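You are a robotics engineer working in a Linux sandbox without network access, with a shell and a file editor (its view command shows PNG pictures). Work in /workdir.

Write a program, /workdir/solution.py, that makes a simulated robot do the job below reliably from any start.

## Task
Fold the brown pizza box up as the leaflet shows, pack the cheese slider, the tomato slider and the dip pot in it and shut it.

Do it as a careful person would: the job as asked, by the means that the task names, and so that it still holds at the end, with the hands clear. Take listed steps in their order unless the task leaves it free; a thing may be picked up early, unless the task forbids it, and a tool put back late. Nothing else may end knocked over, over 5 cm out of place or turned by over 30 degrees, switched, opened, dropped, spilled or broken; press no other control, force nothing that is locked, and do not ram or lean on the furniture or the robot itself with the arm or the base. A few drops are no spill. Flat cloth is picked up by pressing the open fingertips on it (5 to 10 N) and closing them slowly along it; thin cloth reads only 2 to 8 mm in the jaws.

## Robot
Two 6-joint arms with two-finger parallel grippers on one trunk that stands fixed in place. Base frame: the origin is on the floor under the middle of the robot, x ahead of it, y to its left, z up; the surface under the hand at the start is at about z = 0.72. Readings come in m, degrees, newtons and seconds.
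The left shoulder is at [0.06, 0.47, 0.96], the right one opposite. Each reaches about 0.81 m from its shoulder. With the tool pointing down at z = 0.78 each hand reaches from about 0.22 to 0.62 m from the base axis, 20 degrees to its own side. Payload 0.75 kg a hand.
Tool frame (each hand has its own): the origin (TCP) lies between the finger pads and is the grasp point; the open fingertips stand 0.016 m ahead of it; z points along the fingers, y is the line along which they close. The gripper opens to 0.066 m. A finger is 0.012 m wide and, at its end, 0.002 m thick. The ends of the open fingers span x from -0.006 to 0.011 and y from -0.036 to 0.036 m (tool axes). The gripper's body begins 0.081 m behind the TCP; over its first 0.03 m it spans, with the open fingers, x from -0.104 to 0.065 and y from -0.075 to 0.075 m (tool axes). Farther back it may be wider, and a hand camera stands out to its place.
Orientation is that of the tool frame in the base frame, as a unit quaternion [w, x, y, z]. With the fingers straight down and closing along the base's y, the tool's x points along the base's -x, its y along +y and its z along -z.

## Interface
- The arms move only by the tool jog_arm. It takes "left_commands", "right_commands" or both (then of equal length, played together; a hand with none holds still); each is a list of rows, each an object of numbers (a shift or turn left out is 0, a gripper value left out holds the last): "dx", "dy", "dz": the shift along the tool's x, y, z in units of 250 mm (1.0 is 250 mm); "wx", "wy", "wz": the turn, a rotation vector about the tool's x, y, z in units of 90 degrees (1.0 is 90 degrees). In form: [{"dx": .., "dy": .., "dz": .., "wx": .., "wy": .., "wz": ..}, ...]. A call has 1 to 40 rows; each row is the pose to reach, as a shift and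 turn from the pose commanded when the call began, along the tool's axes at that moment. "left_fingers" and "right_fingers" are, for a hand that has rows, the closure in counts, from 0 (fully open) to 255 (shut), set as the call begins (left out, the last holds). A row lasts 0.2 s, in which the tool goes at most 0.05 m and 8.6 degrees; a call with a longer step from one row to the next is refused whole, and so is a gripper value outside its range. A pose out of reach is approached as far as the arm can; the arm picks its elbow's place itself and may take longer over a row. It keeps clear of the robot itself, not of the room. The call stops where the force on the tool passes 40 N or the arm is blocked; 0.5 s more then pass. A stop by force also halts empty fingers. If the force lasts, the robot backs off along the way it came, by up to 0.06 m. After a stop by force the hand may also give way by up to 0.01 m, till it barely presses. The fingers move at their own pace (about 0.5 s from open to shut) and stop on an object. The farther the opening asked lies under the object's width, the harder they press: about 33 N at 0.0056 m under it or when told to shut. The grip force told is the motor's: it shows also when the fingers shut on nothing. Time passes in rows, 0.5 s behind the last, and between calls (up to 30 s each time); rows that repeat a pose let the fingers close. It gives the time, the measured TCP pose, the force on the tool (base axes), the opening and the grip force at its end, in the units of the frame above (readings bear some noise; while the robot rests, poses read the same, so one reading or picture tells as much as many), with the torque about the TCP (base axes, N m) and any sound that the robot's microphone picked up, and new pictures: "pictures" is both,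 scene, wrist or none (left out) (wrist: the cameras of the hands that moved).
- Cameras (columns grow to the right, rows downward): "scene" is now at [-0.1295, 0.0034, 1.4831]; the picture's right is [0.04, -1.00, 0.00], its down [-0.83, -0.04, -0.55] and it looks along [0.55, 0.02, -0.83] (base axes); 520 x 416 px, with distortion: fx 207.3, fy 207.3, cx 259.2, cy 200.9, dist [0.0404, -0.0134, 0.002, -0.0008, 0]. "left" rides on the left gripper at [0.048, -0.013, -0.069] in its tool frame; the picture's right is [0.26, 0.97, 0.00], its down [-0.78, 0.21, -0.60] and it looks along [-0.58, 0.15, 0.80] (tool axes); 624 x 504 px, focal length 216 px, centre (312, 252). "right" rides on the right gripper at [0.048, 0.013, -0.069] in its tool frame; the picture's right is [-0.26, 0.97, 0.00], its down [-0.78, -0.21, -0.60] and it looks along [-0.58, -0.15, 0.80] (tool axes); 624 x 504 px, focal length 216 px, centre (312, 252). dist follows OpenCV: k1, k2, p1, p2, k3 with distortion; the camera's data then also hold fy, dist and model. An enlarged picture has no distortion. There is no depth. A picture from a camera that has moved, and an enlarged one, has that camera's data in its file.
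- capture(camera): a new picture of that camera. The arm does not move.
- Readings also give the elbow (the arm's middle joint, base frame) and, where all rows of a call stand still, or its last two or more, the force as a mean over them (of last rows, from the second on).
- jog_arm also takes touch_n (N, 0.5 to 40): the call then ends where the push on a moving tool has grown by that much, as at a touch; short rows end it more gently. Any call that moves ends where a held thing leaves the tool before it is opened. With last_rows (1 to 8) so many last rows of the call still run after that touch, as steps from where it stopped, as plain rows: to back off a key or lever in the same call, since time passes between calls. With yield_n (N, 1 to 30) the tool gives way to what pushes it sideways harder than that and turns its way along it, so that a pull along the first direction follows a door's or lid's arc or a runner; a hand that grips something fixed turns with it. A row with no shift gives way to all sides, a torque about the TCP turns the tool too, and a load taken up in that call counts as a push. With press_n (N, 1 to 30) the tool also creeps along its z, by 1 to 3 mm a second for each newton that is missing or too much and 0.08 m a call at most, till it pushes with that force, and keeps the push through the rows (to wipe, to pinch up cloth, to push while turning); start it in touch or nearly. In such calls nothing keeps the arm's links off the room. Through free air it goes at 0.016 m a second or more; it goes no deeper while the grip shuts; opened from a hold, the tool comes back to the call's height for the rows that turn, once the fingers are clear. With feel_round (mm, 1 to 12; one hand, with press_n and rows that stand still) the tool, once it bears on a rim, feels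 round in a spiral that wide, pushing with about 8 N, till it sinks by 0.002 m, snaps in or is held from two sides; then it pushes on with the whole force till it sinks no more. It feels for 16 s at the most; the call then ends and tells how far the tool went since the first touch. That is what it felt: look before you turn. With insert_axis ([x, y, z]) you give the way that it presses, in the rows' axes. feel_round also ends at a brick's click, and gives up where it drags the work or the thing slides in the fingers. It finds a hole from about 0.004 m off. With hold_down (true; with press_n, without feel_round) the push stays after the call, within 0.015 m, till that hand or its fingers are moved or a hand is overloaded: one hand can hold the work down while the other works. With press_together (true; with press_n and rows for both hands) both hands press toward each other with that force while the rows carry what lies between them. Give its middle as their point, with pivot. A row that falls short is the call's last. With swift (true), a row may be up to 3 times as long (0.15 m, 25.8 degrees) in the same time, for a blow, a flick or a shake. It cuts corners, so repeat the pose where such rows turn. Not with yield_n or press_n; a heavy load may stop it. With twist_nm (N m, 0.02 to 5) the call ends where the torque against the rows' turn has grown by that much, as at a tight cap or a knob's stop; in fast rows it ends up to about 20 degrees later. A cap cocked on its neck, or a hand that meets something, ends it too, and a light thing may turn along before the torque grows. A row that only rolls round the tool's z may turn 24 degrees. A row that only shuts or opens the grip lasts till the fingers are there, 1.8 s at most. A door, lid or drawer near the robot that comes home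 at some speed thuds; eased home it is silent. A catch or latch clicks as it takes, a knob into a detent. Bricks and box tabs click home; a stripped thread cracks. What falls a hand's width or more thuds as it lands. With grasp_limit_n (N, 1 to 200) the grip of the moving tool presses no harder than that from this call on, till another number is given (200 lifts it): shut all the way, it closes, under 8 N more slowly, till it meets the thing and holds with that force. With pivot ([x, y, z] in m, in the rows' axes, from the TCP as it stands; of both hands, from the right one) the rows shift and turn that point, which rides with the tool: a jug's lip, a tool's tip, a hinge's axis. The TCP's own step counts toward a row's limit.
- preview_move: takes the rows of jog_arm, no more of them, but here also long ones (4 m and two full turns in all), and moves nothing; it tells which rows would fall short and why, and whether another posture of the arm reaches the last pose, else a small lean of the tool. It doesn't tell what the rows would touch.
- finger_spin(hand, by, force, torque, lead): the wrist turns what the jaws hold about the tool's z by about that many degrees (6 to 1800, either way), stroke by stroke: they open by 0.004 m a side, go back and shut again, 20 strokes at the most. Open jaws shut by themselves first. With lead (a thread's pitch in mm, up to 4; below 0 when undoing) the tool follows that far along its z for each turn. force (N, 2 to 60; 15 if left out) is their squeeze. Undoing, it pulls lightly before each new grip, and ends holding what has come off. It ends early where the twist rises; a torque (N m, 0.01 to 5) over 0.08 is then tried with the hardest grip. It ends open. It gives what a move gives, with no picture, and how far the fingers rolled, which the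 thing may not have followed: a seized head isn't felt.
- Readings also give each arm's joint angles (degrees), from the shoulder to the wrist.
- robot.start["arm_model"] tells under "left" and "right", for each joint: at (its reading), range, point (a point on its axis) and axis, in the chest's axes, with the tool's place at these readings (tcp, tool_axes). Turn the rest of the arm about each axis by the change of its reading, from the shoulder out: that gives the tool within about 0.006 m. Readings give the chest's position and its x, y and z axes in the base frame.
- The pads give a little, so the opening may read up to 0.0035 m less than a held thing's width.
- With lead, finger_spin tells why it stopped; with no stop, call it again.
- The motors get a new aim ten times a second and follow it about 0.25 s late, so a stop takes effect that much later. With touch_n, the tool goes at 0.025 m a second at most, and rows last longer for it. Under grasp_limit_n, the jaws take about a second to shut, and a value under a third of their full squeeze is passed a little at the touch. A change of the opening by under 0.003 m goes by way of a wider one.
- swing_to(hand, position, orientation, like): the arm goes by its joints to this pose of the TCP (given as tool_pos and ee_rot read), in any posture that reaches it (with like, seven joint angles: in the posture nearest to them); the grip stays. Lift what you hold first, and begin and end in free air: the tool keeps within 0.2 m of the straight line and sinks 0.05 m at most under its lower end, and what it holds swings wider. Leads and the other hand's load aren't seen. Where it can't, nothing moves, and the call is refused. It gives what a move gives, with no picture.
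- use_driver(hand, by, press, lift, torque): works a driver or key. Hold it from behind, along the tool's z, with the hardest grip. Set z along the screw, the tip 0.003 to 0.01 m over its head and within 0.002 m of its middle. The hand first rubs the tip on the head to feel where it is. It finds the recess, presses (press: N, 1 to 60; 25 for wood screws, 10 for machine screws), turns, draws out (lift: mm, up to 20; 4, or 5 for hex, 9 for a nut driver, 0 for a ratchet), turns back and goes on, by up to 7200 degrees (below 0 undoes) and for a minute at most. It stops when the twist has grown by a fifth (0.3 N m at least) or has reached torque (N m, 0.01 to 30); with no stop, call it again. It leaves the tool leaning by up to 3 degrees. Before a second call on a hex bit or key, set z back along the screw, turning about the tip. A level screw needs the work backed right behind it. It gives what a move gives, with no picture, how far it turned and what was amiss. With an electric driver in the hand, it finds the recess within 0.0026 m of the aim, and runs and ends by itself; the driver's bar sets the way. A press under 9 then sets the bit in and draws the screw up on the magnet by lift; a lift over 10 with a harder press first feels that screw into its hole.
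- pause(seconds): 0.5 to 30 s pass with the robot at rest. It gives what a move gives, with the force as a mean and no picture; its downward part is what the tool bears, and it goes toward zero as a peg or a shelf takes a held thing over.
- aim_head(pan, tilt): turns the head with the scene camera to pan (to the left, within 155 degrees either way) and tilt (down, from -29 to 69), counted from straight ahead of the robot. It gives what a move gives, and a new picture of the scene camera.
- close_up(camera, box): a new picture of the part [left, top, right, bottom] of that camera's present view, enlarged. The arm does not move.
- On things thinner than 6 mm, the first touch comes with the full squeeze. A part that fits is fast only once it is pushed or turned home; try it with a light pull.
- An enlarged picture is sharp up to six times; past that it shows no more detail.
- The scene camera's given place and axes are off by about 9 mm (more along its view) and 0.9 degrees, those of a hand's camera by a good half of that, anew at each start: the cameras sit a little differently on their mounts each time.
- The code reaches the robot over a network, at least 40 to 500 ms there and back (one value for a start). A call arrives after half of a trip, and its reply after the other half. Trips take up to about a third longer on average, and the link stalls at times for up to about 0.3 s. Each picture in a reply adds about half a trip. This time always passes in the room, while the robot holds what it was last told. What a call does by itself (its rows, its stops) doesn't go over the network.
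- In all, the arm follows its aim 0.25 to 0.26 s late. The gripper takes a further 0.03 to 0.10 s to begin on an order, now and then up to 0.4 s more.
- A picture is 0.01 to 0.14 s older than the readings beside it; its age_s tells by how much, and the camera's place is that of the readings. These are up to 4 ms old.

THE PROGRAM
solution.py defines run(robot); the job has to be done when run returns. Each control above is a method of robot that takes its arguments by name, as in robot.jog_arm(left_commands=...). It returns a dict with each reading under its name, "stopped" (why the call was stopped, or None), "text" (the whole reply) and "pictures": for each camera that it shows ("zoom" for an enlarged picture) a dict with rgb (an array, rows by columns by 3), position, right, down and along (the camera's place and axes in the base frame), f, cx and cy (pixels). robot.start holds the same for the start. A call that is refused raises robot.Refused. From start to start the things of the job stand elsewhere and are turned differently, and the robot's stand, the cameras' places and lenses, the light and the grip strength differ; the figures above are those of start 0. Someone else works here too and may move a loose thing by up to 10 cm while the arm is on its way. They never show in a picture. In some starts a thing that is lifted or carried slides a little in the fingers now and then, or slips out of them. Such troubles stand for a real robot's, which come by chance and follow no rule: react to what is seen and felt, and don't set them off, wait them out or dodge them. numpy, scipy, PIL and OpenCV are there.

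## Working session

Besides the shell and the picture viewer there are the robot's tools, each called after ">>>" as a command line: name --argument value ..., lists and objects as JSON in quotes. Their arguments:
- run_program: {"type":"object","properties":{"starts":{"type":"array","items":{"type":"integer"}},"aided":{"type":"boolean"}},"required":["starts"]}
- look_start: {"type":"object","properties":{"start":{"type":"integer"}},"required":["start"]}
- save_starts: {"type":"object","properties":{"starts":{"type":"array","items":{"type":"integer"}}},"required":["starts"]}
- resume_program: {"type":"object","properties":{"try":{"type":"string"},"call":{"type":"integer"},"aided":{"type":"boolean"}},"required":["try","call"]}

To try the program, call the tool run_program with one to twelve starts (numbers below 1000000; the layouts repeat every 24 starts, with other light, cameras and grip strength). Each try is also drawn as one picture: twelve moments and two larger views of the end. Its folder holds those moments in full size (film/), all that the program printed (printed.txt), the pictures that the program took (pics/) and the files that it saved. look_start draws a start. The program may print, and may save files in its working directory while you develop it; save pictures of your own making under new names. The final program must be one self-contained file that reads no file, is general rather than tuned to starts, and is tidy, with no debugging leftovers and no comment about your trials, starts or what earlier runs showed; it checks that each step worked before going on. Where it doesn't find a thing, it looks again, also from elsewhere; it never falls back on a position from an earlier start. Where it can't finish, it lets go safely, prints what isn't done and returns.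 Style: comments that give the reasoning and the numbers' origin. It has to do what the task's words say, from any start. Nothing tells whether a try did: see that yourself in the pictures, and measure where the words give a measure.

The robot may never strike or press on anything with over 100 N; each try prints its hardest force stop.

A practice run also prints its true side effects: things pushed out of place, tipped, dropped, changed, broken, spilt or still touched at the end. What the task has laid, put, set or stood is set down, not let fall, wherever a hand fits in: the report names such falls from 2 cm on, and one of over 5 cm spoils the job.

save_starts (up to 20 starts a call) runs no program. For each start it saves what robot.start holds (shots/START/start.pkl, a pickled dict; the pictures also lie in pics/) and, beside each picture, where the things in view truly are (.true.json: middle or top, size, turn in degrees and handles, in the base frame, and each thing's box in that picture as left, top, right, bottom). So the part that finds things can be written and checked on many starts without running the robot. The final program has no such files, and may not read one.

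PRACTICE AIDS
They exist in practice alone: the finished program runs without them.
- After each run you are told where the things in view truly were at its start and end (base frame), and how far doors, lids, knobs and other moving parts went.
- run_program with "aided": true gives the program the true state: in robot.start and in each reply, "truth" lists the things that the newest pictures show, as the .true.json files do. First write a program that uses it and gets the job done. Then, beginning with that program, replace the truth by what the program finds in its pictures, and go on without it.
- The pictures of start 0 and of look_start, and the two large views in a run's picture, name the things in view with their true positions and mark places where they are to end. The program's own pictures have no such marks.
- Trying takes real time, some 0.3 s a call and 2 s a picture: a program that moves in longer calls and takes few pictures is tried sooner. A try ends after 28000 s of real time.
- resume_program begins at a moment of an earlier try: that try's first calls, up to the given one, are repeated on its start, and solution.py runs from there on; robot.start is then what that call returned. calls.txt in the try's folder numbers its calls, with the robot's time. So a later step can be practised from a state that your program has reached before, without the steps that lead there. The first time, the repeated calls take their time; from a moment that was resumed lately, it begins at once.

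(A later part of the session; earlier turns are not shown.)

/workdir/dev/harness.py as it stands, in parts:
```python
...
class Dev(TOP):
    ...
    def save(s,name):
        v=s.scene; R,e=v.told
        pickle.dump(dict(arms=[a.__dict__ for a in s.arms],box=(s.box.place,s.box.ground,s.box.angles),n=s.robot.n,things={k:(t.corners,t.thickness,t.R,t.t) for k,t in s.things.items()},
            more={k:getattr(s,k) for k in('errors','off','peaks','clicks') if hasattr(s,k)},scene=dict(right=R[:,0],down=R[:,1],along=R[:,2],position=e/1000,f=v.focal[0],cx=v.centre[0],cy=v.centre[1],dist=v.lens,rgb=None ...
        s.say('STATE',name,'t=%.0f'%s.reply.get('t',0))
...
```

View /workdir/runs/060_start202/film.png

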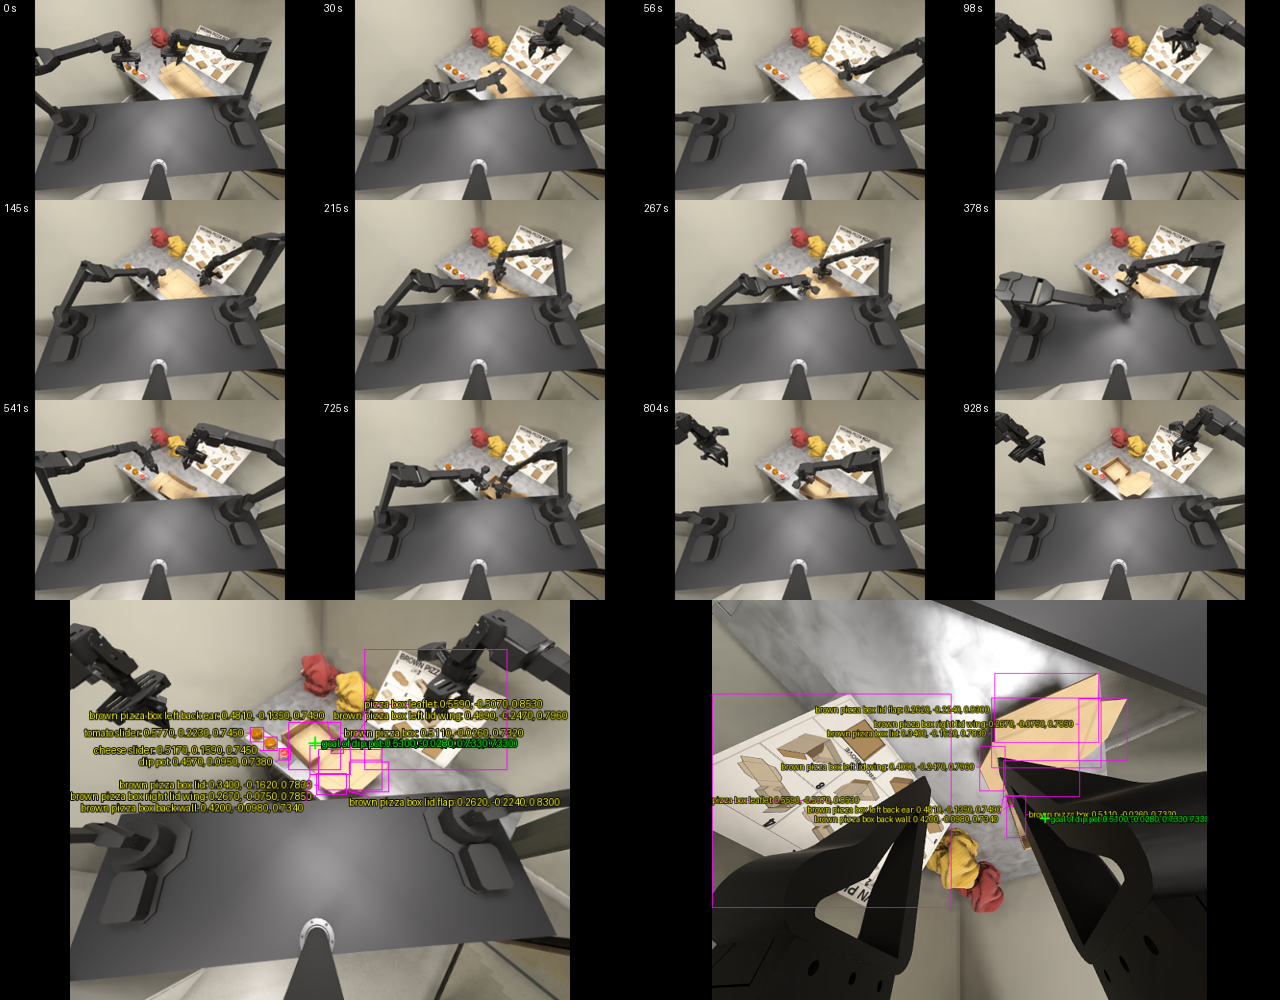

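```bash
cd /workdir/runs/060_start202; ls; ls pics | tail -40; tail -60 calls.txt | cut -c1-200; cat printed.txt
```

```text
calls.txt
film
film.png
pics
printed.txt
solution.py
332_left.json
332_left.png
333_right.json
333_right.png
336_zoom.json
336_zoom.png
365_zoom.json
365_zoom.png
366_left.json
366_left.png
367_right.json
367_right.png
372_zoom.json
372_zoom.png
384_zoom.json
384_zoom.png
385_left.json
385_left.png
386_right.json
386_right.png
389_zoom.json
389_zoom.png
405_zoom.json
405_zoom.png
406_left.json
406_left.png
407_right.json
407_right.png
410_zoom.json
410_zoom.png
411_left.json
411_left.png
412_right.json
412_right.png
415_zoom.json
415_zoom.png
416_left.json
416_left.png
417_right.json
417_right.png
308 779.2 s jog_arm
309 781.4 s jog_arm
310 783.4 s jog_arm
311 784.9 s jog_arm
312 786.6 s jog_arm
313 789.1 s jog_arm
314 791.0 s jog_arm
315 793.8 s jog_arm
316 794.1 s close_up
317 794.7 s capture
318 795.2 s capture
319 801.2 s jog_arm
320 803.9 s jog_arm
321 805.2 s jog_arm
322 805.5 s close_up
323 807.8 s jog_arm
324 810.1 s jog_arm
325 819.0 s jog_arm
326 821.0 s jog_arm
327 831.9 s pause
328 837.5 s jog_arm
329 840.0 s jog_arm
330 842.1 s jog_arm
331 846.6 s jog_arm
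332 849.4 s jog_arm
333 849.7 s close_up
334 850.3 s capture
335 850.8 s capture
336 862.5 s jog_arm
337 863.8 s jog_arm
338 864.2 s close_up
339 866.8 s jog_arm
340 870.9 s jog_arm
341 872.2 s jog_arm
342 875.8 s jog_arm
343 880.5 s jog_arm
344 882.0 s jog_arm
345 883.9 s jog_arm
346 885.1 s jog_arm
347 886.4 s jog_arm
348 888.9 s jog_arm
349 891.0 s jog_arm
350 893.7 s jog_arm
351 898.0 s jog_arm
352 901.5 s jog_arm
353 901.8 s close_up
354 902.4 s capture
355 902.9 s capture
356 907.5 s jog_arm
357 909.3 s jog_arm
358 909.7 s close_up
359 910.2 s capture
360 910.8 s capture
361 915.9 s jog_arm
362 917.5 s jog_arm
363 917.8 s close_up
364 918.4 s capture
365 918.9 s capture
366 925.1 s jog_arm
367 927.6 s jog_arm
Looking again: the left camera cannot get a look at the blank
Trouble on the way to slide the box: the left hand fell short
Trouble on the way to fold the side+: the edge slipped off the finger
Trouble on the way to fold the wing-: the edge slipped off the finger
Stopped: the box is not to be made out in the pictures. Not done: fold the wings and the flap in; put the box on its base; pack the sliders and the dip pot; shut the lid.
```

```bash
cd /workdir/runs/060_start202; python3 - <<'E'
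from PIL import Image, ImageDraw
import glob
fs=[f for f in sorted(glob.glob('pics/*.png')) if int(f.split('/')[1][:3])>=320]
print(fs)
W=400;H=320
im=Image.new('RGB',(W*4,H*((len(fs)+3)//4)))
for i,f in enumerate(fs):
    a=Image.open(f).convert('RGB').resize((W,H)); ImageDraw.Draw(a).text((4,4),f,fill=(255,0,0))
    im.paste(a,((i%4)*W,(i//4)*H))
im.save('/tmp/m.png'); print(im.size)
E
```

```text
['pics/331_zoom.png', 'pics/332_left.png', 'pics/333_right.png', 'pics/336_zoom.png', 'pics/365_zoom.png', 'pics/366_left.png', 'pics/367_right.png', 'pics/372_zoom.png', 'pics/384_zoom.png', 'pics/385_left.png', 'pics/386_right.png', 'pics/389_zoom.png', 'pics/405_zoom.png', 'pics/406_left.png', 'pics/407_right.png', 'pics/410_zoom.png', 'pics/411_left.png', 'pics/412_right.png', 'pics/415_zoom.png', 'pics/416_left.png', 'pics/417_right.png']
(1600, 1920)
```

```bash
cd /workdir/src; cat a_head.py b_box.py
```

```text
"""Fold the pizza box as its leaflet shows, pack it and shut it.

The program keeps a model of the box: its place on the table and the angle of every crease. It first
calibrates both arms and all cameras on the flat blank. For each step it then slides the box to where the
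hands have room, plans both hands' parts against the model, plays them, and fits the model to new pictures.
A step is tried again until those pictures (for the tabs, their clicks) show that it is done.

Lengths are in mm, forces in N; hinge angles and leans are in degrees, joint angles in radians.
"""
import heapq
import itertools
import re
from collections import namedtuple
from functools import cached_property

import cv2
import numpy as np
from scipy.ndimage import map_coordinates
from scipy.spatial.transform import Rotation

TABLE = 720.0
UP = np.array([0.0, 0.0, 1.0])
NO_FORCE = np.zeros(3)


class GiveUp(Exception):
    """A step cannot be finished."""


class Miss(Exception):
    """One attempt at a step went wrong."""


# ---------------------------------------------------------------- geometry

def norm(v):
    return np.linalg.norm(v, axis=-1)


def unit(v):
    v = np.asarray(v, float)
    return v / norm(v)[..., None]


def cos(degrees):
    return np.cos(np.radians(degrees))


def sin(degrees):
    return np.sin(np.radians(degrees))


def rot(axis, angle):
    """Rotations about the x, y or z axis (0, 1, 2) by any array of angles."""
    R = np.zeros(np.shape(angle) + (3, 3))
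    i, j = (axis + 1) % 3, (axis + 2) % 3
    R[..., axis, axis] = 1
    R[..., i, i] = R[..., j, j] = np.cos(angle)
    R[..., j, i] = np.sin(angle)
    R[..., i, j] = -np.sin(angle)
    return R


def turn(vector):
    return cv2.Rodrigues(np.asarray(vector, float))[0]


def about(axis, degrees):
    """Rotations about a unit vector by any array of angles."""
    K = np.cross(np.eye(3), axis)
    return np.eye(3) + np.multiply.outer(sin(degrees), K) + np.multiply.outer(1 - cos(degrees), K @ K)


def turn_vector(R):
    return Rotation.from_matrix(R).as_rotvec()


def frame(z, y):
    """Axes with this z, and with y as near to the given one as it can be."""
    z = unit(z)
    y = unit(y - z * np.sum(y * z, axis=-1, keepdims=True))
    return np.stack([np.cross(y, z), y, z], axis=-1)


def polygon_sides(corners):
    """Outward normals and offsets of a convex polygon's sides."""
    run = np.roll(corners, -1, axis=0) - corners
    normals = unit(np.c_[run[:, 1], -run[:, 0]])
    normals *= np.sign(np.sum(normals * (corners - corners.mean(0)), axis=1))[:, None]
    return normals, np.sum(normals * corners, axis=1)


class Slab:
    """A convex polygon with a thickness, lying on the x-y plane of the axes R at t."""

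    def __init__(self, corners, thickness, R=np.eye(3), t=np.zeros(3), sides=None):
        self.corners, self.thickness, self.R, self.t = np.asarray(corners, float), thickness, R, t
        self.normals, self.offsets = sides or polygon_sides(self.corners)

    def world(self, points):
        return np.asarray(points, float) @ self.R.T + self.t

    def distance(self, points, sideways=False):
        """Negative inside: how far it is to the nearest face, or to the nearest side."""
        p = (points - self.t) @ self.R
        aside = (p[..., :2] @ self.normals.T - self.offsets).max(-1)
        above = abs(p[..., 2] - self.thickness / 2) - self.thickness / 2
        outside = np.hypot(np.maximum(aside, 0), np.maximum(above, 0))
        return np.where(outside > 0, outside, aside if sideways else np.maximum(aside, above))

    def range_along(self, eye, rays):
        """How far each ray from the eye goes before it enters the slab; inf for a miss."""
        normals = np.r_[np.c_[self.normals, 0 * self.offsets], [UP, -UP]]
        room = np.r_[self.offsets, self.thickness, 0] - normals @ ((eye - self.t) @ self.R)
        rate = rays @ self.R @ normals.T
        crossing = room / np.where(abs(rate) < 1e-9, 1e-9, rate)
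        enters = np.where(rate <= -1e-9, crossing, 0).max(-1)
        leaves = np.where(rate > -1e-9, crossing, np.inf).min(-1)
        return np.where(enters < leaves, enters, np.inf)


def rectangle(x0, x1, y0, y1):
    return [(x0, y0), (x1, y0), (x1, y1), (x0, y1)]


# ---------------------------------------------------------------- the box
# The flat blank, measured in pictures of it: u runs from the middle of the base to the front wall,
# v to the left of that. A '+' or '-' in a panel's name is the sign of its v.

CARD = 3.0
Panel = namedtuple('Panel', 'parent hinge outward reach corners')


def mirrored(half):
    return half + [(u, -v) for u, v in reversed(half)]


def make_panels():
    panels = {
        'base': Panel(None, None, None, 0, rectangle(-91.7, 91.5, -96.5, 96.5)),
        'front wall': Panel('base', (91.5, 0), (1, 0), 55.0, rectangle(91.5, 146.5, -98, 98)),
        'wall top': Panel('front wall', (146.5, 0), (1, 0), 6.8, rectangle(146.5, 153.3, -94, 94)),
        'inner wall': Panel('wall top', (153.3, 0), (1, 0), 51.5, rectangle(153.3, 204.8, -94, 94)),
        'back wall': Panel('base', (-91.7, 0), (-1, 0), 55.2, rectangle(-146.9, -91.7, -98, 98)),
        'lid': Panel('back wall', (-146.9, 0), (-1, 0), 172.9, rectangle(-319.8, -146.9, -92, 92)),
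        'flap': Panel('lid', (-319.8, 0), (-1, 0), 47.2, mirrored([(-319.8, 88), (-367, 78)])),
    }
    for s, tag in ((1, '+'), (-1, '-')):
        panels['side' + tag] = Panel('base', (0, s * 96.5), (0, s), 55.2,
                                     rectangle(-88.2, 88.2, s * 96.5, s * 151.7))
        for e, end in ((1, 'front'), (-1, 'back')):
            ear = [(88.2, 99), (147, 99), (147, 140), (129, 150.2), (88.2, 150.2)]
            panels[f'{end} ear{tag}'] = Panel('side' + tag, (e * 88.2, s * 124.6), (e, 0), 58.8,
                                              [(e * u, s * v) for u, v in ear])
        wing = [(-150, 92), (-158, 108), (-172, 121), (-204, 135.6), (-292, 135.6), (-312, 92)]
        panels['wing' + tag] = Panel('lid', (-248, s * 92), (0, s), 43.6, [(u, s * v) for u, v in wing])
    return panels


PANELS = make_panels()
SIDES = {name: polygon_sides(np.array(p.corners, float)) for name, p in PANELS.items()}
TUCKED = {'front wall': 90, 'wall top': 75, 'inner wall': 104}      # the finished front wall


class Crease(namedtuple('Crease', 'middle out up along')):
    """A crease in the room: its panel starts out along 'out' and folds toward 'up'."""

    def radial(self, angle):
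        return self.out * cos(angle) + self.up * sin(angle)

    def normal(self, angle):
        return self.radial(angle + 90)

    def point(self, angle, radius, along=0.0):
        """A point on the panel's outer face."""
        return self.middle + self.radial(angle) * radius - self.normal(angle) * CARD / 2 + self.along * along


class Box:
    """Where the box is: x, y and heading of the blank, the panel that lies on the table, all hinge angles.

    While it is carried, 'tip' turns all of it nose down about the back wall's foot.
    """

    def __init__(self, place, ground='base', angles=None, tip=0.0):
        self.place = np.array(place, float)
        self.ground = ground
        self.angles = dict.fromkeys(PANELS, 0.0) | (angles or {})
        flat = {'base': (np.eye(3), np.zeros(3))}
        for name, panel in PANELS.items():
            if panel.parent:
                hinge = np.r_[panel.hinge, CARD / 2]
                fold = turn(np.array([panel.outward[1], -panel.outward[0], 0]) * np.radians(self.angles[name]))
                R, t = flat[panel.parent]
                flat[name] = R @ fold, t + R @ (hinge - fold @ hinge)
        heading, foot = rot(2, np.radians(self.place[2])), np.r_[PANELS['back wall'].hinge, CARD / 2]
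        tipped = heading @ rot(1, np.radians(tip))
        R0 = tipped @ flat[ground][0].T
        t0 = np.r_[self.place[:2], TABLE] + (heading - tipped) @ foot - R0 @ flat[ground][1]
        self.slabs = {name: Slab(PANELS[name].corners, CARD, R0 @ R, t0 + R0 @ t, SIDES[name])
                      for name, (R, t) in flat.items()}

    @property
    def tucked(self):
        return bool(self.angles['inner wall'] == TUCKED['inner wall'])

    def folded(self, angles):
        return Box(self.place, self.ground, self.angles | angles)

    def moved(self, place):
        return Box(place, self.ground, self.angles)

    def at(self, u, v, height=CARD, panel=None):
        return self.slabs[panel or self.ground].world([u, v, height])

    def axes(self, panel=None):
        """The u, v and inward directions of a panel."""
        return self.slabs[panel or self.ground].R.T

    def crease(self, name):
        panel = PANELS[name]
        parent = self.slabs[panel.parent]
        out, up = parent.R[:, :2] @ panel.outward, parent.R[:, 2]
        return Crease(parent.world(np.r_[panel.hinge, CARD / 2]), out, up, np.cross(up, out))

    def solids(self, *but):
        return [slab for name, slab in self.slabs.items() if name not in but]
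```

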